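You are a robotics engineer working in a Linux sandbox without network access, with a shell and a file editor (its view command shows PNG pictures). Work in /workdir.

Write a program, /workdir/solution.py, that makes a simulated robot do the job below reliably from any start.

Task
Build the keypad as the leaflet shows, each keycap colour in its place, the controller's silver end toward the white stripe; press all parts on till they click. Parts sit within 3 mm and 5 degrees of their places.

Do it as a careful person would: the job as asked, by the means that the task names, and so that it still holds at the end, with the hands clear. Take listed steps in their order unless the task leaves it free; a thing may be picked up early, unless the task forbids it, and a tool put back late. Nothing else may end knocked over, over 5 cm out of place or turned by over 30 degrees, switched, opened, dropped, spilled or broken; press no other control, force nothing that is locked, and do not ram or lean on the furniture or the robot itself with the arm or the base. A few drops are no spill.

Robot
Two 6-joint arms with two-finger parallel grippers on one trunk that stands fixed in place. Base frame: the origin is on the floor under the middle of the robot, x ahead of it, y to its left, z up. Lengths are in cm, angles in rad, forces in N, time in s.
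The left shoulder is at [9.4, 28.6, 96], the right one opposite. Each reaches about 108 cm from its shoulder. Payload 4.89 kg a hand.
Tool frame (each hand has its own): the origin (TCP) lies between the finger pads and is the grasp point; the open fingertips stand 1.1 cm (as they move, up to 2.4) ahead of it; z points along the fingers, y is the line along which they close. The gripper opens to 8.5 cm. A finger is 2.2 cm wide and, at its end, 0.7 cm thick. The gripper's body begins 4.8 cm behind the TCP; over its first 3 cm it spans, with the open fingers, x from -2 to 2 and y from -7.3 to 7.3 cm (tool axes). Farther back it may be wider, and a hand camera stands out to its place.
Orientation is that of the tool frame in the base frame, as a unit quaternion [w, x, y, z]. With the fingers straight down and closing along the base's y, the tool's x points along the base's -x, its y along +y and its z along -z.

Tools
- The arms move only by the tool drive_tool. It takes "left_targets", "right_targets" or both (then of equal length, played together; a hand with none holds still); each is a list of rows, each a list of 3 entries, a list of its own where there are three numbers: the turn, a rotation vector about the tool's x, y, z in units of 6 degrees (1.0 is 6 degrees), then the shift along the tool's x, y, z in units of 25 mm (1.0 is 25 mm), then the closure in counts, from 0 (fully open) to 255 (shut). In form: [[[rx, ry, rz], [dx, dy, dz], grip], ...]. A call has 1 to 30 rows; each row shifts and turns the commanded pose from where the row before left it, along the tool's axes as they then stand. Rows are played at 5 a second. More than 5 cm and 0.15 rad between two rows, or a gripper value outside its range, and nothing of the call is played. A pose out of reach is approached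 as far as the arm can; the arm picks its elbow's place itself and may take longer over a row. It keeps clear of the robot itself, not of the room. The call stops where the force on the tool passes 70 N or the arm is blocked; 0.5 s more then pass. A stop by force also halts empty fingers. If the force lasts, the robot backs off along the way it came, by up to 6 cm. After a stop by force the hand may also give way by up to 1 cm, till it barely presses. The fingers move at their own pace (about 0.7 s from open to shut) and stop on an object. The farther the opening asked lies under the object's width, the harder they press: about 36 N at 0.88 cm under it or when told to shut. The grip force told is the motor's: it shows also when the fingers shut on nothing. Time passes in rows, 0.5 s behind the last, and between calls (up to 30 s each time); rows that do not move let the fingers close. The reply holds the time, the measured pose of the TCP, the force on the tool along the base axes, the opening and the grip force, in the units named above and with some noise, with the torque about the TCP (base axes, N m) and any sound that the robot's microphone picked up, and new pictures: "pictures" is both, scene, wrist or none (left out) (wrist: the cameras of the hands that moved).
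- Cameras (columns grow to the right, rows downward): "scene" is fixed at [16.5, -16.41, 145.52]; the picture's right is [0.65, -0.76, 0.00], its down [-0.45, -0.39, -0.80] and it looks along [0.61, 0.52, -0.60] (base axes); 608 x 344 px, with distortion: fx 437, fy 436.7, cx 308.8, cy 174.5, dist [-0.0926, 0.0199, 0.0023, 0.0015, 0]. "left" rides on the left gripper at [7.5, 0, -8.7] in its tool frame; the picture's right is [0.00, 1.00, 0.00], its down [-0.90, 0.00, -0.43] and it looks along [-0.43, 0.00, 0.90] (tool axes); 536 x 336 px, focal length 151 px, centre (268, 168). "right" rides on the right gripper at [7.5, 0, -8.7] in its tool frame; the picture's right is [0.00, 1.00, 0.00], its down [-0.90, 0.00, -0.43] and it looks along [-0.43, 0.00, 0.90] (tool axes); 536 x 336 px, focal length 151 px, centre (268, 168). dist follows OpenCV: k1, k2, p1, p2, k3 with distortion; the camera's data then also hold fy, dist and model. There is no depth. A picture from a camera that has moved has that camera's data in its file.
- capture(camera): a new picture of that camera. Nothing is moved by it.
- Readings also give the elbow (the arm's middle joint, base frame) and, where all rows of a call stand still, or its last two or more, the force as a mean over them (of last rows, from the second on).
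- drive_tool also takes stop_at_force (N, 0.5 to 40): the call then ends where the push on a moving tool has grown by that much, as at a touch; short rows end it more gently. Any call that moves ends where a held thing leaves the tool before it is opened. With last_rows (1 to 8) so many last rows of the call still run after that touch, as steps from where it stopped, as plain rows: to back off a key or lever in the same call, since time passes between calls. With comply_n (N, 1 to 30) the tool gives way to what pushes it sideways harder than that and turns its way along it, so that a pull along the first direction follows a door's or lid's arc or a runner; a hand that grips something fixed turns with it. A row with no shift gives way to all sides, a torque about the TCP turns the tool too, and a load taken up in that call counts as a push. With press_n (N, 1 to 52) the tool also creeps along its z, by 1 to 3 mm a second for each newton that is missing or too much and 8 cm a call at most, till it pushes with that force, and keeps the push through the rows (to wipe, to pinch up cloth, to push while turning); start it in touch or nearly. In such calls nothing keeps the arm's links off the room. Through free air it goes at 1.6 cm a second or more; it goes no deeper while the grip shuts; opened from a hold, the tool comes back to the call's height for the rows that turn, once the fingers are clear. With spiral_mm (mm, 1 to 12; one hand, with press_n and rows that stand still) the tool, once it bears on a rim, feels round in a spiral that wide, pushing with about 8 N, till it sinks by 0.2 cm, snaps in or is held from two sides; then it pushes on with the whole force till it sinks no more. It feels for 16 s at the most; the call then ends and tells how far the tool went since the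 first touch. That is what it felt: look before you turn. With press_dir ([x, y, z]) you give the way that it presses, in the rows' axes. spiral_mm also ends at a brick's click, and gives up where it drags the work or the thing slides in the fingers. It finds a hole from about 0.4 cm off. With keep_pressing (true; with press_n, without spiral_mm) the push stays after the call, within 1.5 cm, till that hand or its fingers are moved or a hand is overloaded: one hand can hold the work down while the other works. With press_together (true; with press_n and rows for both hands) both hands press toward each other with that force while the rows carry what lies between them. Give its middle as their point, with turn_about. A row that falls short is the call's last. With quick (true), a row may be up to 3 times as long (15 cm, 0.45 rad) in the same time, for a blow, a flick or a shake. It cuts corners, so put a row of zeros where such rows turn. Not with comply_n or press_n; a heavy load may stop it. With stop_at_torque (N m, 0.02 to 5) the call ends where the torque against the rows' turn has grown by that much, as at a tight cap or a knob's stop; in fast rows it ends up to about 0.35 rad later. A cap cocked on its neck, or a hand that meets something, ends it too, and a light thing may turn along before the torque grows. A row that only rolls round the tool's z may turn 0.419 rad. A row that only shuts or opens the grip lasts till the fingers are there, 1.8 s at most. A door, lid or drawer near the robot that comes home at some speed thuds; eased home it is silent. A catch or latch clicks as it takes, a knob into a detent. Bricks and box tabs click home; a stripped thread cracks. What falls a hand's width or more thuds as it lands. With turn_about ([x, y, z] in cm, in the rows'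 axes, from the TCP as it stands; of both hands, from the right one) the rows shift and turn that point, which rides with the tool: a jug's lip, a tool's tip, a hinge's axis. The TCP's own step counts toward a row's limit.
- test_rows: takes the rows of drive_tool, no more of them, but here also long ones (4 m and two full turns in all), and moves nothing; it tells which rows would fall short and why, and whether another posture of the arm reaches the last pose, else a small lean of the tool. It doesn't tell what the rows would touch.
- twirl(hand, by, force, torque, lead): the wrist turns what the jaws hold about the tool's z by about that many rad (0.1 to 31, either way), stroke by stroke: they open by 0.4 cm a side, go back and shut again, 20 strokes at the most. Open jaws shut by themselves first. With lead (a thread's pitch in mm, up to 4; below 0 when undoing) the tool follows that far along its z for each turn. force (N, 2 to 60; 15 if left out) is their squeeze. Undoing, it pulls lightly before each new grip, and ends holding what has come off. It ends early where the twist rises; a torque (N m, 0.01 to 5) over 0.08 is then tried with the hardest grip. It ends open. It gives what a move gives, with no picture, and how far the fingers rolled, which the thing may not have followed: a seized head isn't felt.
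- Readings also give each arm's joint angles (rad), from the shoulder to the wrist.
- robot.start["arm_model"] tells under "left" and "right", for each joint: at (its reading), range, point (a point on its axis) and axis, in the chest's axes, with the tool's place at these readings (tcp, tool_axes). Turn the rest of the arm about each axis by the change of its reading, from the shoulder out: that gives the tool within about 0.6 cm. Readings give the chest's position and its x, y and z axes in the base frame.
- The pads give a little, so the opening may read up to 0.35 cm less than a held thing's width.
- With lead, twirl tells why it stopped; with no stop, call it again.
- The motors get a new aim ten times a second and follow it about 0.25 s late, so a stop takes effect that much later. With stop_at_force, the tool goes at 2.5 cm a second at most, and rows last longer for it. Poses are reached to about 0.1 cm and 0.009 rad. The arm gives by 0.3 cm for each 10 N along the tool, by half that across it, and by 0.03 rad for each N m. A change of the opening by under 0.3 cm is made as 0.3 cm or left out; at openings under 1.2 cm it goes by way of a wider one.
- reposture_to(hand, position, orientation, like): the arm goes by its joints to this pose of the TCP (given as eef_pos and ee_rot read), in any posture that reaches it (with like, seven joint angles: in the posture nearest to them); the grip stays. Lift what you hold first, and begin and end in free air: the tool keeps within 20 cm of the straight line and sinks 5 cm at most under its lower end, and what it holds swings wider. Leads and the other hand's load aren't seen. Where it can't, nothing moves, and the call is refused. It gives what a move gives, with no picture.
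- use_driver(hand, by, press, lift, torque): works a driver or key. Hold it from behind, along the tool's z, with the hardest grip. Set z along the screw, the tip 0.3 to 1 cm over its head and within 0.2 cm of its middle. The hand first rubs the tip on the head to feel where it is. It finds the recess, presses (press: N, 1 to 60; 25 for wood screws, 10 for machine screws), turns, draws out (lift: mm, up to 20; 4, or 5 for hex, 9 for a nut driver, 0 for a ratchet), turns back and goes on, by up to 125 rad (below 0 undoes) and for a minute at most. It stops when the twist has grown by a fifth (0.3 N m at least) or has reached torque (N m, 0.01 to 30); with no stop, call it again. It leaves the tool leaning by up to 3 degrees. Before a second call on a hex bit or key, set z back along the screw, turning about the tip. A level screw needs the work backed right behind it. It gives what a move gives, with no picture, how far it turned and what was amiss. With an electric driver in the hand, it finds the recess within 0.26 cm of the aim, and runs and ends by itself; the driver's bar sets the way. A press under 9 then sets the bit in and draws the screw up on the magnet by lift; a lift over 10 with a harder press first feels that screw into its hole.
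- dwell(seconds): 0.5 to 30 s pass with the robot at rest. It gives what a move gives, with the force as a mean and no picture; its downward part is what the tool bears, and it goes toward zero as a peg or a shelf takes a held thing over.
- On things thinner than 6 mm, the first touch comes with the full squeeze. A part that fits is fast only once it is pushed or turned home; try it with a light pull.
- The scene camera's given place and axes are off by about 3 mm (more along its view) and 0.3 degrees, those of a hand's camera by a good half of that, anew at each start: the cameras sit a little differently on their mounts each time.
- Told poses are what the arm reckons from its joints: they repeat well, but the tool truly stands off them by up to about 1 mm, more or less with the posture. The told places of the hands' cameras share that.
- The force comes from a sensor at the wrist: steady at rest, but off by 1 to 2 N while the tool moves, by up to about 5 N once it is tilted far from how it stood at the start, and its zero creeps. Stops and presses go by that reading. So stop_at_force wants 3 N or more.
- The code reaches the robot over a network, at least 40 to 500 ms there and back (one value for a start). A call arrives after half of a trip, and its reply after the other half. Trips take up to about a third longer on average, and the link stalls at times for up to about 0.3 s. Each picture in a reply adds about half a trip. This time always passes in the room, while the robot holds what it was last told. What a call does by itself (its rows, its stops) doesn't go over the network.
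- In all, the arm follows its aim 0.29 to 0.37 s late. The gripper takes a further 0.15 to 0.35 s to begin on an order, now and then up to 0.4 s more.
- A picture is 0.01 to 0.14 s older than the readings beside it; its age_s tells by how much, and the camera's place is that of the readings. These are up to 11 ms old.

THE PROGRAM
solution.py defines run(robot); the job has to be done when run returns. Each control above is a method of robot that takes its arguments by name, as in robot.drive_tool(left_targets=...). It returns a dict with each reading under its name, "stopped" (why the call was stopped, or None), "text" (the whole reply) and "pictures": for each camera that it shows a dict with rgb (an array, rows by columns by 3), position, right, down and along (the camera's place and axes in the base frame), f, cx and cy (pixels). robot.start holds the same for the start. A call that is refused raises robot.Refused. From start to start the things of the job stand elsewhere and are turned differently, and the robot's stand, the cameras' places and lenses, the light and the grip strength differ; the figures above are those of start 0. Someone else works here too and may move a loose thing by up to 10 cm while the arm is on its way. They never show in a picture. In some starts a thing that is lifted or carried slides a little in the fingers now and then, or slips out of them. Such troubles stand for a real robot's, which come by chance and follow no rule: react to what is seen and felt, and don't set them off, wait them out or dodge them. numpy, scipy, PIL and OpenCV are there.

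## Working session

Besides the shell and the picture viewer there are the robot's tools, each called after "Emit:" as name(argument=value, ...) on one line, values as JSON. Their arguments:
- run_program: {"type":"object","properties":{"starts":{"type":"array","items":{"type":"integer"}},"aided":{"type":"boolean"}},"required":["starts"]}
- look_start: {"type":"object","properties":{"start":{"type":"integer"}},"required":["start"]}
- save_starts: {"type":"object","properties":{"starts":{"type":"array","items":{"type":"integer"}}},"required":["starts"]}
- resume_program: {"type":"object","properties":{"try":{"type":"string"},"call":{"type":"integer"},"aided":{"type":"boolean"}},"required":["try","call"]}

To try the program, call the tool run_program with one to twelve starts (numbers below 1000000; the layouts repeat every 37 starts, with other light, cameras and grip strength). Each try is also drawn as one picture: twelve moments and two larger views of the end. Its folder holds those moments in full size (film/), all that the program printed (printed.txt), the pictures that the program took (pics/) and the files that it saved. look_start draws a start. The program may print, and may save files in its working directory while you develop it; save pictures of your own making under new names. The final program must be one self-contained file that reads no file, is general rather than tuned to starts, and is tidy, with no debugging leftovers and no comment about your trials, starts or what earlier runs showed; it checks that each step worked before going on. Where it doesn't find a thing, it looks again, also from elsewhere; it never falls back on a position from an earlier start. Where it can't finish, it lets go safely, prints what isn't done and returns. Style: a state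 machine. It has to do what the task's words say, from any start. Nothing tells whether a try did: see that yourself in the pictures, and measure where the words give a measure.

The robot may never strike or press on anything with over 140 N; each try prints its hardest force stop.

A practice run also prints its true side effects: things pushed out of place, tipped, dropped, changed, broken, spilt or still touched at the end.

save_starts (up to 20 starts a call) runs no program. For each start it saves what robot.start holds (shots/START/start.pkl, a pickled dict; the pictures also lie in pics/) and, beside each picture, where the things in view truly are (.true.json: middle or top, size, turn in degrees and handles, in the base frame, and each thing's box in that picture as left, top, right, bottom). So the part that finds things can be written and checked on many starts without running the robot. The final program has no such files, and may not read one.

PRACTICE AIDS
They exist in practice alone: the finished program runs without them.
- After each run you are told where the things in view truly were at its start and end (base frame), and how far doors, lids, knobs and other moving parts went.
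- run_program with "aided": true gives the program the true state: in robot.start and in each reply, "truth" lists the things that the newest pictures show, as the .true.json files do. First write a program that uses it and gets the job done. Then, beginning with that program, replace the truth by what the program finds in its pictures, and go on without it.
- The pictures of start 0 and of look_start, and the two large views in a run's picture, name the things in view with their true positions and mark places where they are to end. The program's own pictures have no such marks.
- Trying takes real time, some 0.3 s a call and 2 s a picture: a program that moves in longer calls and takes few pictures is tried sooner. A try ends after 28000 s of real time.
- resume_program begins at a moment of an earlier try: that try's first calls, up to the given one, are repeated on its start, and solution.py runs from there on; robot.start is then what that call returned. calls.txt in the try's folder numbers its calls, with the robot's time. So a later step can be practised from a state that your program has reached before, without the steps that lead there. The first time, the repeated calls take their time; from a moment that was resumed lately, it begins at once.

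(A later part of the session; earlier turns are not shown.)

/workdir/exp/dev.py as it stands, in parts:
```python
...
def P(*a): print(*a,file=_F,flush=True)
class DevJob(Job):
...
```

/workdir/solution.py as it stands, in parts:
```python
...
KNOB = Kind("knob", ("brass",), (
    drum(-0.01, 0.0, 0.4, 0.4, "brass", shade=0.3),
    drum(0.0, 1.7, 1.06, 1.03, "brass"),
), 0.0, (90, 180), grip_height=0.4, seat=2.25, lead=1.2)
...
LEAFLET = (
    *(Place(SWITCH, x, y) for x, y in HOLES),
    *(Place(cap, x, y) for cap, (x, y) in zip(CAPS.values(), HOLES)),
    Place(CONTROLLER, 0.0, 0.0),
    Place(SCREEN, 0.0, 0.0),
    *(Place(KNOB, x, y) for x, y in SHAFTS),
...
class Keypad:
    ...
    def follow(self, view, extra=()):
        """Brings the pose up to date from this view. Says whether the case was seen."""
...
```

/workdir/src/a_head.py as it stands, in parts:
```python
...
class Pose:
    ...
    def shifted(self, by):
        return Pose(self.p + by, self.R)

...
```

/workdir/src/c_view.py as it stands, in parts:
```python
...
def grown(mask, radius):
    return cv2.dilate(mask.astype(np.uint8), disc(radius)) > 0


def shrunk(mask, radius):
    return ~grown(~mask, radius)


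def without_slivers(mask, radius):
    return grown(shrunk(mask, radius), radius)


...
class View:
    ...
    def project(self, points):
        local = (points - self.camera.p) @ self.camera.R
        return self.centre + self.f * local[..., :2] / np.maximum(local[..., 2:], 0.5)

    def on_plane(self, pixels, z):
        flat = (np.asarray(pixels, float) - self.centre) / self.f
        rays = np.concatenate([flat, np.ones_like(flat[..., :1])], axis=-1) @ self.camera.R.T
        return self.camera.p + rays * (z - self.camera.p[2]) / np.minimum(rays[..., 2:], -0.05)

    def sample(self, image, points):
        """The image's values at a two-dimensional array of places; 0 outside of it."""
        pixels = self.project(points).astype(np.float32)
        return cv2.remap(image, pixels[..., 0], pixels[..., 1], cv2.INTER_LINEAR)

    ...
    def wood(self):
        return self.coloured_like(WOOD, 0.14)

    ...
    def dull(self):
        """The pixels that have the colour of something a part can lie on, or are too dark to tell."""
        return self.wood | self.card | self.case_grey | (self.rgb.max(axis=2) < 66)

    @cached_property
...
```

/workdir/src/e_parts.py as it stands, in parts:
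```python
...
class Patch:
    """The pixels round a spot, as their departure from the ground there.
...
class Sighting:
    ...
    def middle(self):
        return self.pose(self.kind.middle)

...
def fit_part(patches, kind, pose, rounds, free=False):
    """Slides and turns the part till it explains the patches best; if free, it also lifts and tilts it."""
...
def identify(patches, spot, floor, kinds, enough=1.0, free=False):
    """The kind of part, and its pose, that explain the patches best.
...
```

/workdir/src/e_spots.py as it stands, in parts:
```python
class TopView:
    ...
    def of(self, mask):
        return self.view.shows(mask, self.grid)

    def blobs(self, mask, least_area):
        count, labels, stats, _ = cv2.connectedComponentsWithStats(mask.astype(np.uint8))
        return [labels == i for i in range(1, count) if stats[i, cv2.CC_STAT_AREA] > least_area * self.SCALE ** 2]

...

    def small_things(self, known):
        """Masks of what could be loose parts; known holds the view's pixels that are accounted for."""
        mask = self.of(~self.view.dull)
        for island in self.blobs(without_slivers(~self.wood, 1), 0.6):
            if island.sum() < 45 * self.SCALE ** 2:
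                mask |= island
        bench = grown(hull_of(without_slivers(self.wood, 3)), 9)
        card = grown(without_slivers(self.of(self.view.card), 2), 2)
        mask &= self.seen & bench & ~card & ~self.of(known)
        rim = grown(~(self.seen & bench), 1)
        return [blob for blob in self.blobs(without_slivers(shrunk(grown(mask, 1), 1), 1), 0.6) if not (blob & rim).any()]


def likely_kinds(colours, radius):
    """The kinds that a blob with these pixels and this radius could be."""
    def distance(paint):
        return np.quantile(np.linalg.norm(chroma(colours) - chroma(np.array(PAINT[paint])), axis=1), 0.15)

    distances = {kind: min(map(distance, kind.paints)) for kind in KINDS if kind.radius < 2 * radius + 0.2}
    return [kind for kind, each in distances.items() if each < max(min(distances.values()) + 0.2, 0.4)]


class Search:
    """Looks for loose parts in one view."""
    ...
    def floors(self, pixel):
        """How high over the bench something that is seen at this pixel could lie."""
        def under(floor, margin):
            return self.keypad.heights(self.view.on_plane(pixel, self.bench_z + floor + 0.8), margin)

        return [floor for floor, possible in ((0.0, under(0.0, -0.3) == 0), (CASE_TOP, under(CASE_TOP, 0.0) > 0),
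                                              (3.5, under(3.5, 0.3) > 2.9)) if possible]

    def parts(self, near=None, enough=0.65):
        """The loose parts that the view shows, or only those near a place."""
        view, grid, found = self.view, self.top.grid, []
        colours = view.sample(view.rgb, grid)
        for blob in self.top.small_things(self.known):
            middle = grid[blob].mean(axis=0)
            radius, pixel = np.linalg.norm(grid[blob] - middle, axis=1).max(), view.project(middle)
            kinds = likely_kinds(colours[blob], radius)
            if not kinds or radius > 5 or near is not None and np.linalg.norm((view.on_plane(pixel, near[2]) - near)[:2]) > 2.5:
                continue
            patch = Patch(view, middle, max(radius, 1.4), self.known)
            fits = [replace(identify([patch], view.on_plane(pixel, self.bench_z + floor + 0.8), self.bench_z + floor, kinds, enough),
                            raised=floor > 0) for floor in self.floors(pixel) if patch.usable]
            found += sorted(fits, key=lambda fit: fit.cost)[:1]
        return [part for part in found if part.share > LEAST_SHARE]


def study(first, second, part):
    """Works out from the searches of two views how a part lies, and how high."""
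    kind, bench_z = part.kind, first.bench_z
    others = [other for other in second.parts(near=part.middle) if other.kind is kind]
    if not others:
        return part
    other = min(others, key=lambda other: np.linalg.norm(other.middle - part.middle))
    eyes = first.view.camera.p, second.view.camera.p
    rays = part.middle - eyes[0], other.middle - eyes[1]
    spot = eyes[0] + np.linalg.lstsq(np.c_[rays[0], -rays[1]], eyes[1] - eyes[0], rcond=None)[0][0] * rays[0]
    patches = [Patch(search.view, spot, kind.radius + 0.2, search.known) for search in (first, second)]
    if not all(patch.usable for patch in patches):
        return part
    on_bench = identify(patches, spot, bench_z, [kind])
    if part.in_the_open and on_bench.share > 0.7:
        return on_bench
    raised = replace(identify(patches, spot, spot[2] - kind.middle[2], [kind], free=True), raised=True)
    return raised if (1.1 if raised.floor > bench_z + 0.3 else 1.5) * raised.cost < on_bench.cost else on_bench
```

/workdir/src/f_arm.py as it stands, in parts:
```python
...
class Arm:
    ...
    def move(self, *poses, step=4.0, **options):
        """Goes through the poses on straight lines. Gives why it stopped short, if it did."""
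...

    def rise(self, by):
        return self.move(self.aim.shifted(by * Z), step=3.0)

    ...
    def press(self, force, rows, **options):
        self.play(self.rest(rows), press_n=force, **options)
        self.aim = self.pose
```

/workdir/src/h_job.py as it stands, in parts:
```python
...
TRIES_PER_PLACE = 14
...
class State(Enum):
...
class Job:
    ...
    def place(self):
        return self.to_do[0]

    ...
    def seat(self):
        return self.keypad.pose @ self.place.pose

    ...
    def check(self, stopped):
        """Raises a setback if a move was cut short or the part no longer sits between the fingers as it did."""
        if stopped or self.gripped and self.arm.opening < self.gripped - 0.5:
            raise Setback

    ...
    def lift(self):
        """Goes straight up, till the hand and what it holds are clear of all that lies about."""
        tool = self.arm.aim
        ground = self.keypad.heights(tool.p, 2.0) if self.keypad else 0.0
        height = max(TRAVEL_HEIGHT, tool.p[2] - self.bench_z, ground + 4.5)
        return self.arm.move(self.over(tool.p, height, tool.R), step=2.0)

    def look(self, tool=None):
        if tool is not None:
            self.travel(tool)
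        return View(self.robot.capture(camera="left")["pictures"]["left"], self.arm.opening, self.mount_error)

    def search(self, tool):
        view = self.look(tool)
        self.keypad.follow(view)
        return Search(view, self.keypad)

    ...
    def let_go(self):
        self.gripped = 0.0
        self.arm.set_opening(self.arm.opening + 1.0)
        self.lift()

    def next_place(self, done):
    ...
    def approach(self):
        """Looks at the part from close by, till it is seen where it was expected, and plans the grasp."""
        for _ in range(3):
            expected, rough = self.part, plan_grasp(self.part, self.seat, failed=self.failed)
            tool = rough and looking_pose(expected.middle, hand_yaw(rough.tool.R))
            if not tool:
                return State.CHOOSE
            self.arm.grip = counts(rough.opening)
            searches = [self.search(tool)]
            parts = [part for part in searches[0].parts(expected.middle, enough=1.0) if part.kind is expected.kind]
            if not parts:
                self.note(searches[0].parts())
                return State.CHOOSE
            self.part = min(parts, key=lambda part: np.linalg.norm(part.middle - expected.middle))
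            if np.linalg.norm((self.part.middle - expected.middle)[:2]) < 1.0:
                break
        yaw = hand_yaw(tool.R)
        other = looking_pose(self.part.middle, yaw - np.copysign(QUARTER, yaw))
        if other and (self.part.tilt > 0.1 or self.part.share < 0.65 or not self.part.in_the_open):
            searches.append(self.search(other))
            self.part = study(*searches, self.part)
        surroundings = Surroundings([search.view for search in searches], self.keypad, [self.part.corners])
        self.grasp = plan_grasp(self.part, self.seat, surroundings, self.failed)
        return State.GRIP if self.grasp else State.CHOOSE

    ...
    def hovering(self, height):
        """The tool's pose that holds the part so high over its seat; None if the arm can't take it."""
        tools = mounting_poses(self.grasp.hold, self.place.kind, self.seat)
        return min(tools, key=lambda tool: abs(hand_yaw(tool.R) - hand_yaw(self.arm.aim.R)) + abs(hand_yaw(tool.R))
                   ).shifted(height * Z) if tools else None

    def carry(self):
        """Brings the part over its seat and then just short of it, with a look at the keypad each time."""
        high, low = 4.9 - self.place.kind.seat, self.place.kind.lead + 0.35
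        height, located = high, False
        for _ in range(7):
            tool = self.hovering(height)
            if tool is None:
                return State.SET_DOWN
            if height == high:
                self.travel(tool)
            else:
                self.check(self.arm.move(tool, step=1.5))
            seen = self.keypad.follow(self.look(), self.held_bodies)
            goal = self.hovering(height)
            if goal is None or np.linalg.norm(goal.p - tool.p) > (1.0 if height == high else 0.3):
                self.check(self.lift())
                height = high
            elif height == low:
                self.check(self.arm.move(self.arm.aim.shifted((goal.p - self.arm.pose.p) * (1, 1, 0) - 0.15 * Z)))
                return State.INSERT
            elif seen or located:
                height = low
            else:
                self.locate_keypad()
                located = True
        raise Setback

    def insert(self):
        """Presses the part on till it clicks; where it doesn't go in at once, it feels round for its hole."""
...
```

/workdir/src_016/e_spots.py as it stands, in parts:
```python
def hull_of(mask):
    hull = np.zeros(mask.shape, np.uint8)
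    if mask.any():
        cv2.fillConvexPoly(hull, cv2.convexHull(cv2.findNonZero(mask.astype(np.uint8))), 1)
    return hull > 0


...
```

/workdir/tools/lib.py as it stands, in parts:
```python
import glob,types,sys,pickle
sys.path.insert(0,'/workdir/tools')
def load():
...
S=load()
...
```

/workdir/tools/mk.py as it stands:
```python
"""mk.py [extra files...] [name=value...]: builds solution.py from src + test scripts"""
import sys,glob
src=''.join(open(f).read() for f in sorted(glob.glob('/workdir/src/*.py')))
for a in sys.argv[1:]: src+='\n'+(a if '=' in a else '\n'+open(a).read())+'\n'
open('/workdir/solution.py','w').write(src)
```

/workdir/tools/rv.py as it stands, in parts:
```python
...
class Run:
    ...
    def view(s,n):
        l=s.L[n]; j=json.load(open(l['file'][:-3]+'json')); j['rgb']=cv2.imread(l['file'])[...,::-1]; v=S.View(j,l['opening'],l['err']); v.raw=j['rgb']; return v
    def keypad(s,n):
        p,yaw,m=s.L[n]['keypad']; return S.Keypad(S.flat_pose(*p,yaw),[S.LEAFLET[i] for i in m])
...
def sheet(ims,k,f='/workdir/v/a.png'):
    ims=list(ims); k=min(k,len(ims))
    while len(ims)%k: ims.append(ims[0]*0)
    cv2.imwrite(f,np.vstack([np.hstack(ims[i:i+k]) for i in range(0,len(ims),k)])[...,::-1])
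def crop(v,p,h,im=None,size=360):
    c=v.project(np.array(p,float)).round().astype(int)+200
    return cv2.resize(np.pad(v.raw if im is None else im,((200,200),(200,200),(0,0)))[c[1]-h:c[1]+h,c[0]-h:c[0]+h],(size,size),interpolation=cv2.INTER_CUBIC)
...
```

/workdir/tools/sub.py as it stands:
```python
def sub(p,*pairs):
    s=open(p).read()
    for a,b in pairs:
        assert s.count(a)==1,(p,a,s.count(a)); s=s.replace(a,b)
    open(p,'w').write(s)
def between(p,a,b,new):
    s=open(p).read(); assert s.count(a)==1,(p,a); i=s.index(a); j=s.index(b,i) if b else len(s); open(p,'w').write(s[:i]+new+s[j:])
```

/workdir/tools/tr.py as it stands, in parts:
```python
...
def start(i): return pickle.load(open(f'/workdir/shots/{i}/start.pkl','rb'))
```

```bash
cd /workdir && awk '$1>=780 || /press|STOP|DROP/' runs/019_start6/note.txt | sed -n '/^ *78[0-9] /,$p' | cut -c1-220 | head -90
```

```text
 782 1443.5 choose>CHOOSE knob at (-5.0, +0.0) [62.99 73.53 74.61] 0.73
 782 1443.5 choose>APPROACH knob at (-5.0, +0.0) [63.23 30.19 74.88] 0.92
 782 1445.8 approach>GRIP [63.23 30.17 74.88] tilt 0 share 0.80 open True raised False  | direct True yaw 1 lean 0>0 cost 0.3 spare 0.0 play 1.2
 784 1453.8 grip>CARRY w 1.99 (2.02) f 32.6 hold [0.01 0.   2.8 ]
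DROP knob at (-5.0, +0.0) bench [83.5  69.25]
 790 1462.5 recover>CHOOSE 
 793 1462.5 choose>APPROACH knob at (-5.0, +0.0) [87.68 43.76 74.88] 0.82
 793 1465.7 approach>GRIP [87.63 43.82 74.88] tilt 0 share 0.74 open True raised False  | direct True yaw 1 lean 0>0 cost 0.3 spare 0.0 play 1.2
 795 1473.4 grip>CARRY w 1.96 (2.02) f 32.8 hold [-0.04 -0.    2.87]
 799 1479.1 carry>INSERT CERR [0.06 0.1 ] 0.6 foot-seat [0.01 0.09 1.43] case [79.56 31.4 ] 
   [805] press 7 None at [79.24 36.53 80.25] gap 1.12 None  [] F [-3.3, 0.4, 8.4] w 1.96
   [806] press 25 3 at [79.22 37.17 78.48] gap -0.65 None it sank and bears again,  [' [-0.02, 0.64, -1.79]'] F [-1.1, 1.4, 0.6] w 1.96
 804 1489.3 insert>PUSH_HOME 
   [812] press 33 None at [79.42 36.46 80.35] gap 1.22 None  [] F [-9.2, 0.3, 32.2] w 0.0
 806 1499.8 push_home SETBACK ['push_home:1494'] w 0.0
 813 1504.0 recover>CHOOSE 
 816 1504.0 choose>APPROACH knob at (-5.0, +0.0) [79.12 37.62 76.88] 0.84
 816 1509.9 approach>GRIP [79.21 37.72 76.7 ] tilt 97 share 0.89 open False raised True  | direct False yaw -85 lean 0>0 cost 10.1 spare 1.2 play 1.2
 820 1522.6 grip>SET_DOWN w 1.96 (2.11) f 32.7 hold [0.86 0.01 1.84]
 824 1535.0 set_down>CHOOSE [68.95 39.72 75.11] tilt 97 yaw 0
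 831 1535.0 choose>APPROACH knob at (-5.0, +0.0) [68.95 39.72 75.11] 1.00
 831 1536.1 approach>GRIP [68.99 39.78 74.88] tilt 0 share 0.76 open True raised False  | direct True yaw -3 lean 0>0 cost 0.3 spare 0.0 play 1.2
 833 1543.7 grip>CARRY w 1.96 (2.02) f 33.0 hold [0.05 0.   2.79]
 837 1549.7 carry>INSERT CERR [0.06 0.08] 0.5 foot-seat [-0.01  0.    1.36] case [79.56 31.38] 
   [843] press 7 None at [79.3  36.32 80.08] gap 1.03 None  [] F [-0.2, 0.5, 7.5] w 1.96
   [844] press 25 3 at [79.15 36.49 79.48] gap 0.43 None  [' [-0.15, 0.16, -0.61]'] F [-2.0, 0.9, 8.5] w 1.96
   [845] press 25 5 at [79.03 36.8  78.46] gap -0.59 None it sank and bears again,  [' [-0.12, 0.3, -1.05]'] F [-1.2, 0.5, 3.9] w 1.96
 842 1576.9 insert>PUSH_HOME 
   [851] press 33 None at [79.26 36.17 79.81] gap 0.76 None  [] F [-11.0, 0.3, 32.8] w 0.0
 845 1587.6 push_home SETBACK ['push_home:1494'] w 0.0
 852 1591.8 recover>CHOOSE 
 855 1591.8 choose>APPROACH knob at (-5.0, +0.0) [83.55 69.33 74.88] 0.76
 855 1594.7 approach>GRIP [83.51 69.45 74.88] tilt 0 share 0.83 open True raised False  | direct True yaw -0 lean 0>0 cost 0.3 spare 0.0 play 1.2
 857 1602.3 grip>CARRY w 1.96 (2.12) f 32.7 hold [-0.05  0.    2.84]
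 861 1608.2 carry>INSERT CERR [0.08 0.13] 0.6 foot-seat [-0.05 -0.06  1.41] case [79.58 31.13] 
   [867] press 7 None at [79.24 36.06 79.23] gap 0.13 None  [] F [0.3, -2.3, 1.3] w 1.96
   [868] press 25 None at [79.27 36.09 78.61] gap -0.49 snap  [] F [-7.6, -0.3, 23.4] w 1.96
 866 1616.3 insert>CHOOSE 
 870 1616.3 choose>APPROACH knob at (+5.0, +0.0) [77.11 38.91 74.88] 0.72
 870 1623.7 approach>GRIP [77.09 38.92 75.02] tilt 90 share 0.83 open True raised False  | direct False yaw -78 lean 0>0 cost 11.4 spare 1.1 play 1.2
 874 1630.9 grip>SET_DOWN w 1.88 (2.12) f 33.0 hold [-1.47  0.    1.85]
 878 1643.1 set_down>CHOOSE [68.72 39.7  75.02] tilt 90 yaw -0
 885 1643.1 choose>APPROACH knob at (+5.0, +0.0) [68.72 39.7  75.02] 1.00
 885 1649.0 approach>GRIP [68.68 39.82 75.02] tilt 90 share 0.84 open True raised False  | direct False yaw -3 lean 45>-30 cost 4.0 spare 0.0 play 1.2
 889 1658.4 grip>SET_DOWN w 1.99 (2.12) f 33.2 hold [0.41 0.   2.75]
 893 1669.8 set_down>CHOOSE [67.96 39.59 75.1 ] tilt 15 yaw 0
 900 1669.8 choose>APPROACH knob at (+5.0, +0.0) [67.96 39.59 75.1 ] 1.00
 900 1671.5 approach>GRIP [67.75 39.63 74.88] tilt 0 share 0.86 open True raised False  | direct True yaw 5 lean 0>0 cost 0.3 spare 0.0 play 1.2
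 902 1679.2 grip>CARRY w 1.96 (2.02) f 32.9 hold [-0.01  0.    2.77]
DROP knob at (+5.0, +0.0) tray [75.89 49.74]
 908 1686.0 recover>CHOOSE 
 911 1686.0 choose>APPROACH knob at (+5.0, +0.0) [76.54 49.62 74.88] 0.86
 911 1688.3 approach>CHOOSE [76.54 49.62 74.88] tilt 0 share 0.86 open False raised False  
 913 1688.3 choose>SURVEY knob at (+5.0, +0.0) [76.54 49.62 74.88] 0.86
 913 1693.1 survey>CHOOSE 
 917 1693.1 choose>APPROACH knob at (+5.0, +0.0) [75.98 51.01 74.88] 0.77
 917 1695.3 approach>CHOOSE [75.98 51.01 74.88] tilt 0 share 0.77 open False raised False  
 919 1695.3 choose>SURVEY knob at (+5.0, +0.0) [75.98 51.01 74.88] 0.77
 919 1698.5 survey>CHOOSE 
 921 1698.5 choose>APPROACH knob at (+5.0, +0.0) [76.33 50.31 74.88] 0.77
 921 1701.7 approach>CHOOSE [76.33 50.31 74.88] tilt 0 share 0.77 open False raised False  
 923 1701.7 choose>SURVEY knob at (+5.0, +0.0) [76.33 50.31 74.88] 0.77
 923 1706.0 survey>CHOOSE 
 925 1706.0 choose>APPROACH knob at (+5.0, +0.0) [76.25 48.64 74.88] 0.75
 925 1710.4 approach>CHOOSE [76.25 48.64 74.88] tilt 0 share 0.75 open False raised False  
 927 1710.4 choose>SURVEY knob at (+5.0, +0.0) [76.25 48.64 74.88] 0.75
 927 1714.8 survey>CHOOSE 
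 929 1714.8 choose>SURVEY knob at (+5.0, +0.0) [76.25 48.64 74.88] 0.75
 929 1717.4 survey>CHOOSE 
 931 1717.4 choose>SURVEY knob at (+5.0, +0.0) [76.25 48.64 74.88] 0.75
 931 1721.7 survey>CHOOSE 
 933 1721.7 choose>SURVEY knob at (+5.0, +0.0) [76.25 48.64 74.88] 0.75
 933 1723.7 survey>CHOOSE 
 935 1723.7 choose>SURVEY knob at (+5.0, +0.0) [76.25 48.64 74.88] 0.75
 935 1726.4 survey>CHOOSE 
 937 1726.4 choose>APPROACH knob at (+5.0, +0.0) [76.2  49.72 74.88] 0.83
 937 1729.8 approach>CHOOSE [76.2  49.72 74.88] tilt 0 share 0.83 open False raised False  
 939 1729.8 choose>SURVEY knob at (+5.0, +0.0) [76.2  49.72 74.88] 0.83
 939 1733.2 survey>CHOOSE 
 941 1733.2 choose>SURVEY knob at (+5.0, +0.0) [76.2  49.72 74.88] 0.83
 941 1736.0 survey>CHOOSE 
 943 1736.0 choose>APPROACH knob at (+5.0, +0.0) [76.15 51.27 74.88] 0.47
 943 1738.9 approach>CHOOSE [76.15 51.27 74.88] tilt 0 share 0.47 open False raised False  
 945 1738.9 choose>SURVEY knob at (+5.0, +0.0) [76.15 51.27 74.88] 0.47
 945 1742.7 survey>CHOOSE 
 947 1742.7 choose>SURVEY knob at (+5.0, +0.0) [76.15 51.27 74.88] 0.47
 947 1746.1 survey>CHOOSE 
 949 1746.1 choose>SURVEY knob at (+5.0, +0.0) [76.15 51.27 74.88] 0.47
 949 1750.8 survey>CHOOSE 
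 951 1750.8 choose>SURVEY knob at (+5.0, +0.0) [76.15 51.27 74.88] 0.47
```

```bash
cd /workdir && for f in runs/01[3-8]_*/note.txt; do echo "== $f"; awk '/choose>APPROACH knob/{p=1} p' $f | grep -E "carry>INSERT|press|push_home|STOP" | cut -c1-170 | head -14; done
```

```text
== runs/013_start0/note.txt
== runs/014_start0/note.txt
== runs/015_start0/note.txt
 408  862.8 carry>INSERT CERR [0.03 0.05] 0.1 foot-seat [-0.    0.04  1.29] case [78.43 36.35] 
   [414] press 25 3 at [78.67 41.23 78.43] snap it sank and bears again, or is held from two  [' [-0.05, -0.11, -0.68]'] F [-1.3, -0.7, 3.4] w 1.95
 437  919.9 carry>INSERT CERR [0.05 0.05] -0.2 foot-seat [-0.05  0.03  1.41] case [78.45 36.25] 
   [443] press 25 3 at [78.16 31.44 78.58] snap it sank and bears again, or is held from two  [' [0.0, 0.04, -1.33]'] F [0.1, 0.7, 1.6] w 1.95
== runs/016_start1/note.txt
 297  600.3 carry>INSERT CERR [-0.05  0.07] 0.1 foot-seat [-0.01 -0.01  1.35] case [70.25 32.67] 
   [303] press 25 3 at [65.5  32.93 78.58] snap it sank and bears again, or is held from two  [' [0.13, 0.01, -1.31]'] F [0.2, -0.7, 1.5] w 1.96
   [1002] STOP stopped in row 4 (left hand): the force on the tool changed by as much as was asked; the commanded pose now lies on the row's line None [71.16, 22.01, 76.8
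== runs/016_start10/note.txt
 494 1125.5 carry>INSERT CERR [-0.07  0.01] 0.1 foot-seat [ 0.02 -0.04  1.37] case [80.73 35.71] 
   [500] press 25 3 at [79.2  40.3  78.84] snap it sank and bears again, or is held from two  [' [-0.15, -0.16, -0.2]'] F [0.8, -1.2, 4.2] w 1.95
   [792] STOP stopped in row 4 (left hand): the held thing left the tool; the commanded pose is now the measured one None [85.06, 26.55, 82.07] [0.1, 0.1, 0.5]
== runs/016_start2/note.txt
 347  804.7 carry>INSERT CERR [-0.   -0.05] 0.1 foot-seat [ 0.03 -0.03  1.4 ] case [76.8  34.25] 
   [358] press 25 3 at [76.47 38.93 78.75] snap it sank and bears again, or is held from two  [' [-0.03, -0.16, -1.18]'] F [-1.1, -1.9, 1.8] w 1.96
 417  930.4 carry>INSERT CERR [0.02 0.  ] 0.1 foot-seat [ 0.08 -0.02  1.44] case [76.82 34.3 ] 
   [423] press 25 3 at [77.04 29.49 78.37] snap it sank and bears again, or is held from two  [' [-0.11, 0.17, -1.78]'] F [-1.4, 0.4, 1.9] w 1.96
== runs/016_start3/note.txt
 295  594.1 carry>INSERT CERR [ 0.11 -0.01] 0.2 foot-seat [0.12 0.02 1.35] case [77.51 34.59] 
   [301] press 25 3 at [76.98 39.36 78.38] snap it sank and bears again, or is held from two  [' [-0.11, -0.26, -1.76]'] F [-0.7, 0.8, 3.4] w 1.96
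   [463] STOP stopped in row 4 (left hand): the force on the tool changed by as much as was asked; the commanded pose now lies on the row's line None [81.84, 22.93, 76.77
== runs/016_start36/note.txt
1060 1811.7 carry>INSERT CERR [-0.01  0.12] -0.1 foot-seat [-0.03  0.04  1.36] case [73.49 33.52] 
   [1066] press 25 3 at [69.25 35.97 78.47] snap it sank and bears again, or is held from two  [' [0.04, -0.01, -1.45]'] F [0.8, -0.2, 1.7] w 1.95
== runs/016_start4/note.txt
== runs/016_start5/note.txt
   TEXT ['hardest press of base, trunk or arm so far: 67 N', 'stops so far: 1']
   TEXT ['hardest press of base, trunk or arm so far: 67 N', 'stops so far: 1']
   TEXT ['hardest press of base, trunk or arm so far: 67 N', 'stops so far: 1']
   TEXT ['hardest press of base, trunk or arm so far: 67 N', 'stops so far: 1']
   TEXT ['hardest press of base, trunk or arm so far: 67 N', 'stops so far: 1']
   TEXT ['hardest press of base, trunk or arm so far: 67 N', 'stops so far: 1']
   TEXT ['hardest press of base, trunk or arm so far: 67 N', 'stops so far: 1']
   TEXT ['hardest press of base, trunk or arm so far: 67 N', 'stops so far: 1']
   TEXT ['hardest press of base, trunk or arm so far: 67 N', 'stops so far: 1']
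   TEXT ['hardest press of base, trunk or arm so far: 67 N', 'stops so far: 1']
   TEXT ['hardest press of base, trunk or arm so far: 67 N', 'stops so far: 1']
   TEXT ['hardest press of base, trunk or arm so far: 67 N', 'stops so far: 1']
   TEXT ['hardest press of base, trunk or arm so far: 67 N', 'stops so far: 1']
   TEXT ['hardest press of base, trunk or arm so far: 67 N', 'stops so far: 1']
== runs/016_start6/note.txt
 418  858.8 carry>INSERT CERR [-0.    0.19] 0.2 foot-seat [0.02 0.01 1.38] case [77.3  30.39] 
   [424] press 25 3 at [76.97 35.4  78.46] snap it sank and bears again, or is held from two  [' [0.09, 0.1, -0.69]'] F [-0.8, 0.5, 1.6] w 2.03
 432  888.0 carry>INSERT CERR [0.02 0.15] -0.3 foot-seat [0.01 0.   1.34] case [77.32 30.55] 
   [438] press 25 3 at [77.62 25.37 78.66] snap it sank and bears again, or is held from two  [' [-0.13, -0.15, -0.44]'] F [0.7, -0.2, 1.4] w 1.96
== runs/017_start3/note.txt
== runs/017_start6/note.txt
== runs/018_start6/note.txt
```

```bash
cd /workdir && python tools/rp.py 019_start6 913 knob 76.2,50,75.5 019_start6 303,305 switch 77.5,55.2,75.5 019_start6 919 knob 76.2,50,75.5 019_start6 923 knob 76.2,50,75.5
```

```text
[913] []
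  truth []
[303, 305] [('switch', array([77.74, 54.94, 74.91]), 0, 0.85, np.False_, False)]
  study [77.74 54.94 74.91] 0 0.85 False
  grasp direct True yaw -36 lean 0>0 cost 13.3 tip [77.74 54.94 75.  ] play 1.2 spare 0.00 0.07s
  truth [('key switch', [77.2, 55.3, 76.3], 0)]
[919] []
  truth []
[923] []
  truth []
```

View /workdir/v/a.png

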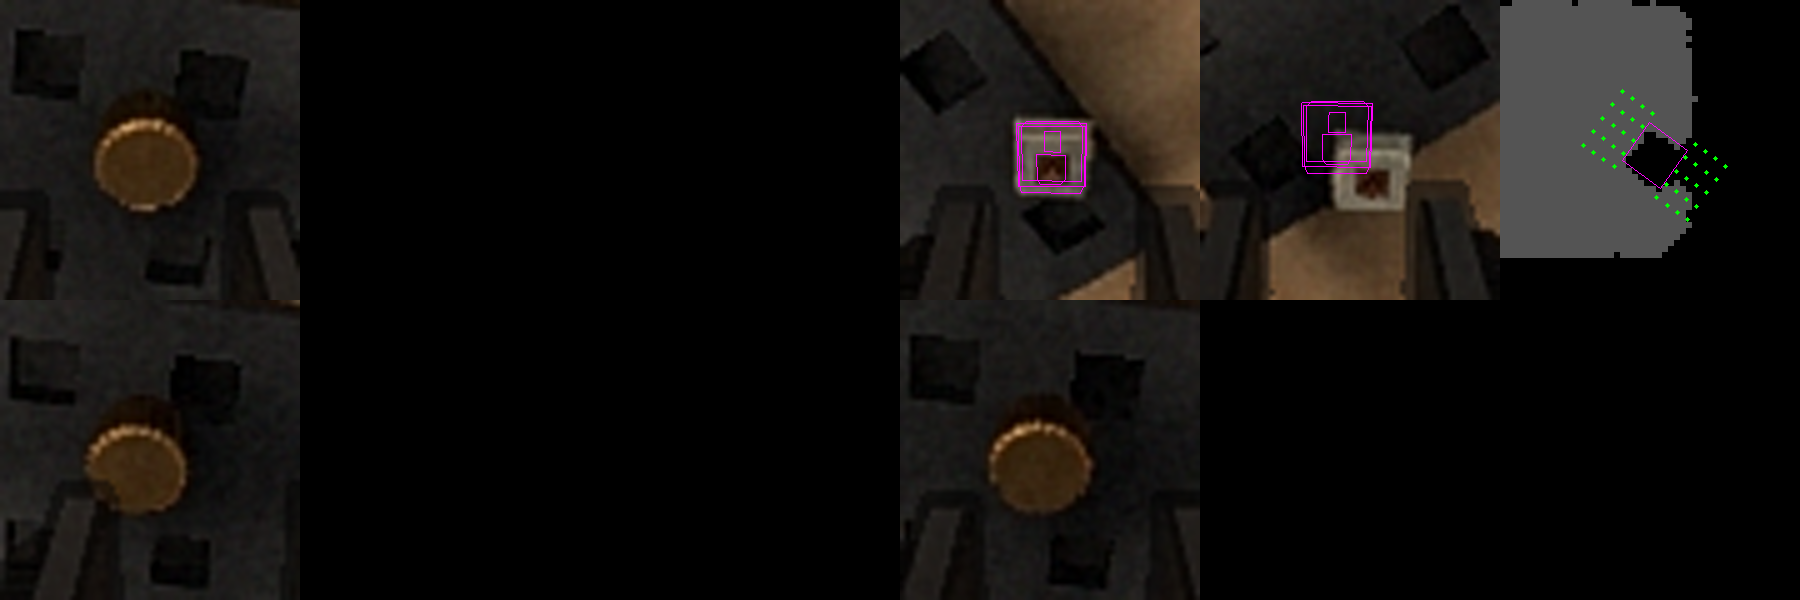

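```bash
cd /workdir && cp -r src src_019 && cat > /tmp/e1.py <<'EOF'
import sys; sys.path.insert(0,'/workdir/tools')
from sub import *
p='/workdir/src/e_spots.py'
between(p,'    def small_things(self, known):','def likely_kinds','''    def small_things(self, known, whole):
        """Masks of what could be loose parts, or only of those seen whole. The known pixels are left out."""
        mask = self.of(~self.view.dull)
        for area, most in ((~self.wood, 45), (self.wood, 6)):
            for island in self.blobs(without_slivers(area, 1), 0.6):
                if island.sum() < most * self.SCALE ** 2:
                    mask |= island
        bench = grown(hull_of(without_slivers(self.wood, 3)), 9)
        card = grown(without_slivers(self.of(self.view.card), 2), 2)
        mask &= self.seen & bench & ~card & ~self.of(known)
        rim = grown(~(self.seen & bench), 1) & whole
        return [blob for blob in self.blobs(without_slivers(shrunk(grown(mask, 1), 1), 1), 0.6) if not (blob & rim).any()]


''')
sub(p,('self.top.small_things(self.known):','self.top.small_things(self.known, whole=near is None):'))
between(p,'def study(first, second, part):',None,'''def study(first, second, part):
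    """Works out from the searches of two views how a part that the first one showed lies, and how high."""
    kind, bench_z = part.kind, first.bench_z
    ray = part.middle - first.view.camera.p
    spots = []
    for floor in bench_z + np.arange(0.0, 4.0, 0.5):
        pose = part.pose.shifted(ray * (floor - part.floor) / ray[2])
        patch = Patch(second.view, pose(kind.middle), kind.radius + 0.6, second.known)
        if patch.usable:
            fit = fit_part([patch], kind, pose, 1)
            spots.append((patch.unexplained - fit.cost, pose(kind.middle)))
    spot = max(spots, key=lambda each: each[0])[1] if spots else part.middle
    patches = [Patch(search.view, spot, kind.radius + 0.3, search.known) for search in (first, second)]
    if not all(patch.usable for patch in patches):
        return part
    on_bench = identify(patches, spot, bench_z, [kind])
    if part.in_the_open and on_bench.share > 0.7:
        return on_bench
    raised = replace(identify(patches, spot, spot[2] - kind.middle[2], [kind], free=True), raised=True)
    return raised if (1.1 if raised.floor > bench_z + 0.3 else 1.5) * raised.cost < on_bench.cost else on_bench
''')
EOF
python /tmp/e1.py && cat tools/lib.py && python tools/rp.py 019_start6 913 knob 76.2,50,75.5 019_start6 303,305 switch 77.5,55.2,75.5 019_start6 919,923 knob 76.2,50,75.5 019_start6 923,927 knob 76.2,50,75.5 019_start6 818,820 knob 79.12,37.62,76.88 019_start6 872,874 knob 77.1,38.9,75
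```

```text
import glob,types,sys,pickle
sys.path.insert(0,'/workdir/tools')
def load():
    m=types.ModuleType('S'); sys.modules['S']=m
    exec(compile(''.join(open(f).read() for f in sorted(glob.glob('/workdir/src/*.py'))),'S','exec'),m.__dict__); return m
S=load()
def views(path,err=None):
    import numpy as np
    return {d['name']:S.View(d,d['read']['left_width'],np.zeros(6) if err is None else err) for d in pickle.load(open(path,'rb')) if d['cam']=='left'}
[913] []
  truth []
[303, 305] [('switch', array([77.74, 54.94, 74.91]), 0, 0.85, np.False_, False)]
  study [77.16 55.45 76.29] 5 0.86 True
  grasp direct False yaw -36 lean 0>0 cost 5.6 tip [77.16 55.45 75.79] play 1.2 spare 0.97 0.01s
  truth [('key switch', [77.2, 55.3, 76.3], 0)]
[919, 923] []
  truth []
[923, 927] []
  truth []
[818, 820] [('knob', array([79.06, 37.68, 77.02]), 90, 0.9, np.False_, True)]
  study [79.23 37.72 76.68] 96 0.91 True
  grasp direct False yaw -88 lean 0>0 cost 10.3 tip [79.23 37.72 76.18] play 1.2 spare 1.19 0.01s
  truth []
[872, 874] [('knob', array([77.07, 38.91, 75.02]), 90, 0.79, np.True_, False)]
  study [77.09 38.92 75.02] 90 0.81 False
  grasp direct False yaw -78 lean 0>0 cost 11.4 tip [76.96 39.5  74.52] play 1.2 spare 1.06 0.04s
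  truth []
```

```bash
cd /workdir/tools && cat > t26.py <<'EOF'
from rv import *
R=Run('019_start6'); ims=[]
for n in (913,919,923,927):
    v=R.view(n); k=R.keypad(n); s=S.Search(v,k); near=np.array([76.2,50,75.5]); T=s.top
    c=v.project(near+(0,0,1.2)).round().astype(int); print(n,v.rgb[c[1],c[0]],v.wood[c[1],c[0]],v.dull[c[1],c[0]], 'wood px',v.wood.sum())
    for b in T.small_things(s.known,False):
        m=T.grid[b].mean(0); r=np.linalg.norm(T.grid[b]-m,axis=1).max()
        if np.linalg.norm((m-near)[:2])<5:
            kinds=S.likely_kinds(v.sample(v.rgb,T.grid)[b],r); P=S.Patch(v,m,max(r,1.4),s.known); print('  ',m,round(r,1),[q.name for q in kinds],P.usable,P.light,s.floors(v.project(m)))
            for fl in (0,1.4):
                f=S.identify([P],v.on_plane(v.project(m),74+fl+0.8),74+fl,[S.KNOB]); print('     ',fl,f.middle,round(f.share,2),round(f.tilt,2),round(f.cost),round(P.unexplained))
    ims.append(crop(v,near,70,np.dstack([v.wood,v.dull,s.known]).astype(np.uint8)*200)); ims.append(crop(v,near,70,np.clip(v.rgb*1.5,0,255).astype(np.uint8)))
sheet(ims,4)
EOF
python t26.py
```

```text
913 [56.05 38.18 17.17] False True wood px 122821
919 [53.96 34.58 12.68] False True wood px 123302
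923 [55.08 35.   16.32] False True wood px 123568
927 [54.38 36.5  16.22] False True wood px 126769
```

```bash
cd /workdir && python - <<'EOF'
import sys; sys.path.insert(0,'/workdir/tools')
from sub import *
sub('/workdir/src/c_view.py',("        return self.wood | self.card | self.case_grey | (self.rgb.max(axis=2) < 66)\n","        dark = (self.rgb.max(axis=2) < 66) & (np.ptp(self.rgb, axis=2) < 26)\n        return self.wood | self.card | self.case_grey | dark\n"))
EOF
cd tools; python t26.py; python rp.py 019_start6 919,923 knob 76.2,50,75.5 019_start6 923,927 knob 76.2,50,75.5; cat t13.py t14.py
```

```text
913 [56.05 38.18 17.17] False False wood px 122821
   [76.81 49.9  74.81] 1.2 ['switch', 'knob'] True 0.35402292013168335 [0.0]
      0 [76.83 49.85 74.87] 0.81 0.0 1098 5708
      1.4 [75.92 49.98 76.41] 0.8 1.57 1150 5708
919 [53.96 34.58 12.68] False False wood px 123302
   [76.87 49.73 74.81] 1.2 ['switch', 'knob'] True 0.37007853388786316 [0.0]
      0 [76.9  49.59 74.87] 0.81 0.0 1021 5281
      1.4 [76.06 49.7  76.41] 0.79 1.57 1108 5281
923 [55.08 35.   16.32] False False wood px 123568
   [76.88 49.77 74.81] 1.2 ['switch', 'knob'] True 0.3247639536857605 [0.0]
      0 [76.69 49.8  75.01] 0.78 1.57 1192 5498
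      1.4 [76.04 49.85 76.41] 0.76 1.57 1300 5498
927 [54.38 36.5  16.22] False False wood px 126769
   [76.86 49.74 74.81] 1.2 ['switch', 'knob'] True 0.31961312890052795 [0.0]
      0 [76.87 49.72 74.87] 0.79 0.0 1191 5705
      1.4 [76.07 49.88 76.41] 0.81 1.57 1095 5705
[919, 923] [('knob', array([76.89, 49.59, 74.88]), 0, 0.81, np.False_, False)]
  study [76.74 49.74 74.88] 0 0.8 False
  grasp direct True yaw 1 lean 0>0 cost 13.8 tip [76.74 49.74 74.42] play 1.2 spare 0.00 0.14s
  truth []
[923, 927] [('knob', array([76.68, 49.79, 75.02]), 90, 0.78, np.False_, False)]
  study [76.78 49.73 74.88] 0 0.82 False
  grasp direct True yaw -2 lean 0>0 cost 13.8 tip [76.78 49.73 74.42] play 1.2 spare 0.00 0.14s
  truth []
from samples import *
import multiprocessing as mp
def one(i):
    G=Log(i); out=[]
    for n in ['sv0','sv1','sv2','sv3','sv4','sv5']:
        v=G.view(n); T=G.truth(n); c=[t for t in T if t['name']=='keypad case'][0]
        kp=S.Keypad(S.flat_pose(*c['centre'][:2],74,np.radians(c['yaw'])))
        out.append((i,n,[(f.kind.name,f.middle,f.tilt,f.share,f.pose.yaw,f.pose.R) for f in S.Search(v,kp).parts()],v.camera.p))
    return out
cv2.setNumThreads(1)
with mp.Pool(2) as p: pickle.dump(sum(p.map(one,list(RUNS)),[]),open('v/found.pkl','wb'))
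from samples import *
out=pickle.load(open('v/found.pkl','rb'))
by=collections.defaultdict(list)
for i,n,F,c in out:
    for f in F: by[i].append((n,)+f+(c,))
for i,F in by.items():
    cl=[]
    for f in sorted(F,key=lambda f:-f[4]):
        for c in cl:
            if np.hypot(*(c[0][2]-f[2])[:2])<1.8: c.append(f); break
        else: cl.append([f])
    cnt=collections.Counter(c[0][1] for c in cl if c[0][4]>0.45); want=collections.Counter(p.kind.name for p in S.LEAFLET)
    print(i,'missing',dict(want-cnt),'extra',dict(cnt-want),'weakest best',round(min(c[0][4] for c in cl if c[0][4]>0.45),2))
    for c in cl:
        if c[0][4]<0.6 or len({f[1] for f in c})>1 or c[0][3]>0.1: print('    ',c[0][2].round(1),[(f[0],f[1][:7],round(np.degrees(f[3])),round(f[4],2)) for f in c])
```

```bash
cd /workdir && (python tools/t13.py && python tools/t14.py) 2>&1 | cut -c1-200 | tail -50; ls exp; grep -h "carry>INSERT" runs/01[6-9]*/note.txt | sed 's/.*foot-seat \[//; s/\].*//' | awk '{d=sqrt($1*$1+$2*$2); n++; if(d>0.05)a++; if(d>0.08)b++; if(d>0.11)c++} END{print n,a,b,c}'
```

```text
0 missing {} extra {} weakest best 0.8
1 missing {} extra {} weakest best 0.87
2 missing {} extra {} weakest best 0.85
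3 missing {} extra {} weakest best 0.82
4 missing {} extra {} weakest best 0.82
     [72.  63.5 74.8] [('sv1', 'switch', 102, 0.85), ('sv0', 'switch', 72, 0.82)]
5 missing {} extra {} weakest best 0.8
6 missing {} extra {} weakest best 0.8
     [71.4 46.5 74.8] [('sv2', 'switch', 102, 0.83), ('sv0', 'switch', 102, 0.82), ('sv1', 'switch', 102, 0.76)]
7 missing {} extra {} weakest best 0.86
8 missing {} extra {} weakest best 0.82
9 missing {} extra {} weakest best 0.84
10 missing {'knob': 1} extra {} weakest best 0.85
36 missing {} extra {} weakest best 0.85
11 missing {} extra {} weakest best 0.85
12 missing {} extra {} weakest best 0.86
13 missing {} extra {} weakest best 0.87
14 missing {} extra {} weakest best 0.84
15 missing {} extra {} weakest best 0.84
16 missing {} extra {} weakest best 0.85
17 missing {} extra {} weakest best 0.89
18 missing {} extra {} weakest best 0.85
     [83.8 43.7 74.6] [('sv5', 'control', 0, 0.92), ('sv0', 'control', 0, 0.9), ('sv3', 'control', 0, 0.89), ('sv2', 'control', 0, 0.88), ('sv4', 'screen', 90, 0.68)]
common.py
dev.py
drop.py
e1.py
e2.py
e3.py
e4.py
e5.py
177 76 26 5
```

```bash
cd /workdir && cat > /tmp/e2.py <<'EOF'
import sys; sys.path.insert(0,'/workdir/tools')
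from sub import *
sub('/workdir/src/f_arm.py',('''    def rise(self, by):''','''    def settle(self, goal):
        """Takes out what the hand stands off sideways from the goal. It sinks a little, so that no joint sticks."""
        for _ in range(3):
            stopped = self.move(self.aim.shifted((goal.p - self.pose.p) * (1, 1, 0) - 0.1 * Z))
            if stopped or np.linalg.norm((goal.p - self.pose.p)[:2]) < 0.05:
                break
        return stopped

    def rise(self, by):'''))
sub('/workdir/src/h_job.py',('self.check(self.arm.move(self.arm.aim.shifted((goal.p - self.arm.pose.p) * (1, 1, 0) - 0.15 * Z)))','self.check(self.arm.settle(goal))'),
('self.place.kind.lead + 0.35','self.place.kind.lead + 0.4'),
('''        if other and (self.part.tilt > 0.1 or self.part.share < 0.65 or not self.part.in_the_open):
''','''        plain = self.part.in_the_open and self.part.tilt < 0.1 and self.part.share > 0.65
        if other and (not plain or self.part.kind is KNOB or self.tries[self.place] > 1):
'''))
EOF
python /tmp/e2.py
cat > exp/knob.py <<'EOF'

def HOOK(job):
    job.to_do=[p for p in LEAFLET if p.kind is KNOB][:1]; rng=np.random.default_rng(int(abs(job.robot.start['left_eef_pos'][0])*100)); cnt=[0]
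    global TRIES_PER_PLACE; TRIES_PER_PLACE=30
    def insert():
        arm=job.arm
        while cnt[0]<21:
            force=(3.5,5.5,8)[cnt[0]%3]; cnt[0]+=1; a=rng.uniform(0,6.28); r=rng.choice([0.15,0.3]); off=r*np.array([np.cos(a),np.sin(a),0])
            goal=job.hovering(1.65).shifted(off); arm.move(goal); arm.settle(goal); t0=job.robot.clock
            arm.press(force,3,spiral_mm=4); d=(arm.pose@job.grasp.hold).p-job.seat.p; w=arm.opening
            P('TRIAL',force,'off',off[:2],'tool x',arm.pose.R[:2,0],'end',d,'t %.0f'%(job.robot.clock-t0),'click',arm.clicked,'case',job.keypad.pose.p[:2])
            if arm.clicked: job.let_go(); return job.next_place(True)
            arm.move(arm.aim.shifted((1.7-d[2])*Z),step=0.5); job.keypad.follow(job.look(),job.held_bodies)
            if d[2]<-0.1 or 0.3<d[2]<0.85: job.lift(); return State.SET_DOWN
        return DevJob.insert(job)
    job.insert=insert
EOF
python tools/mk.py exp/dev.py exp/knob.py && python -c "import ast;ast.parse(open('solution.py').read())"
```

```text
(no output)
```

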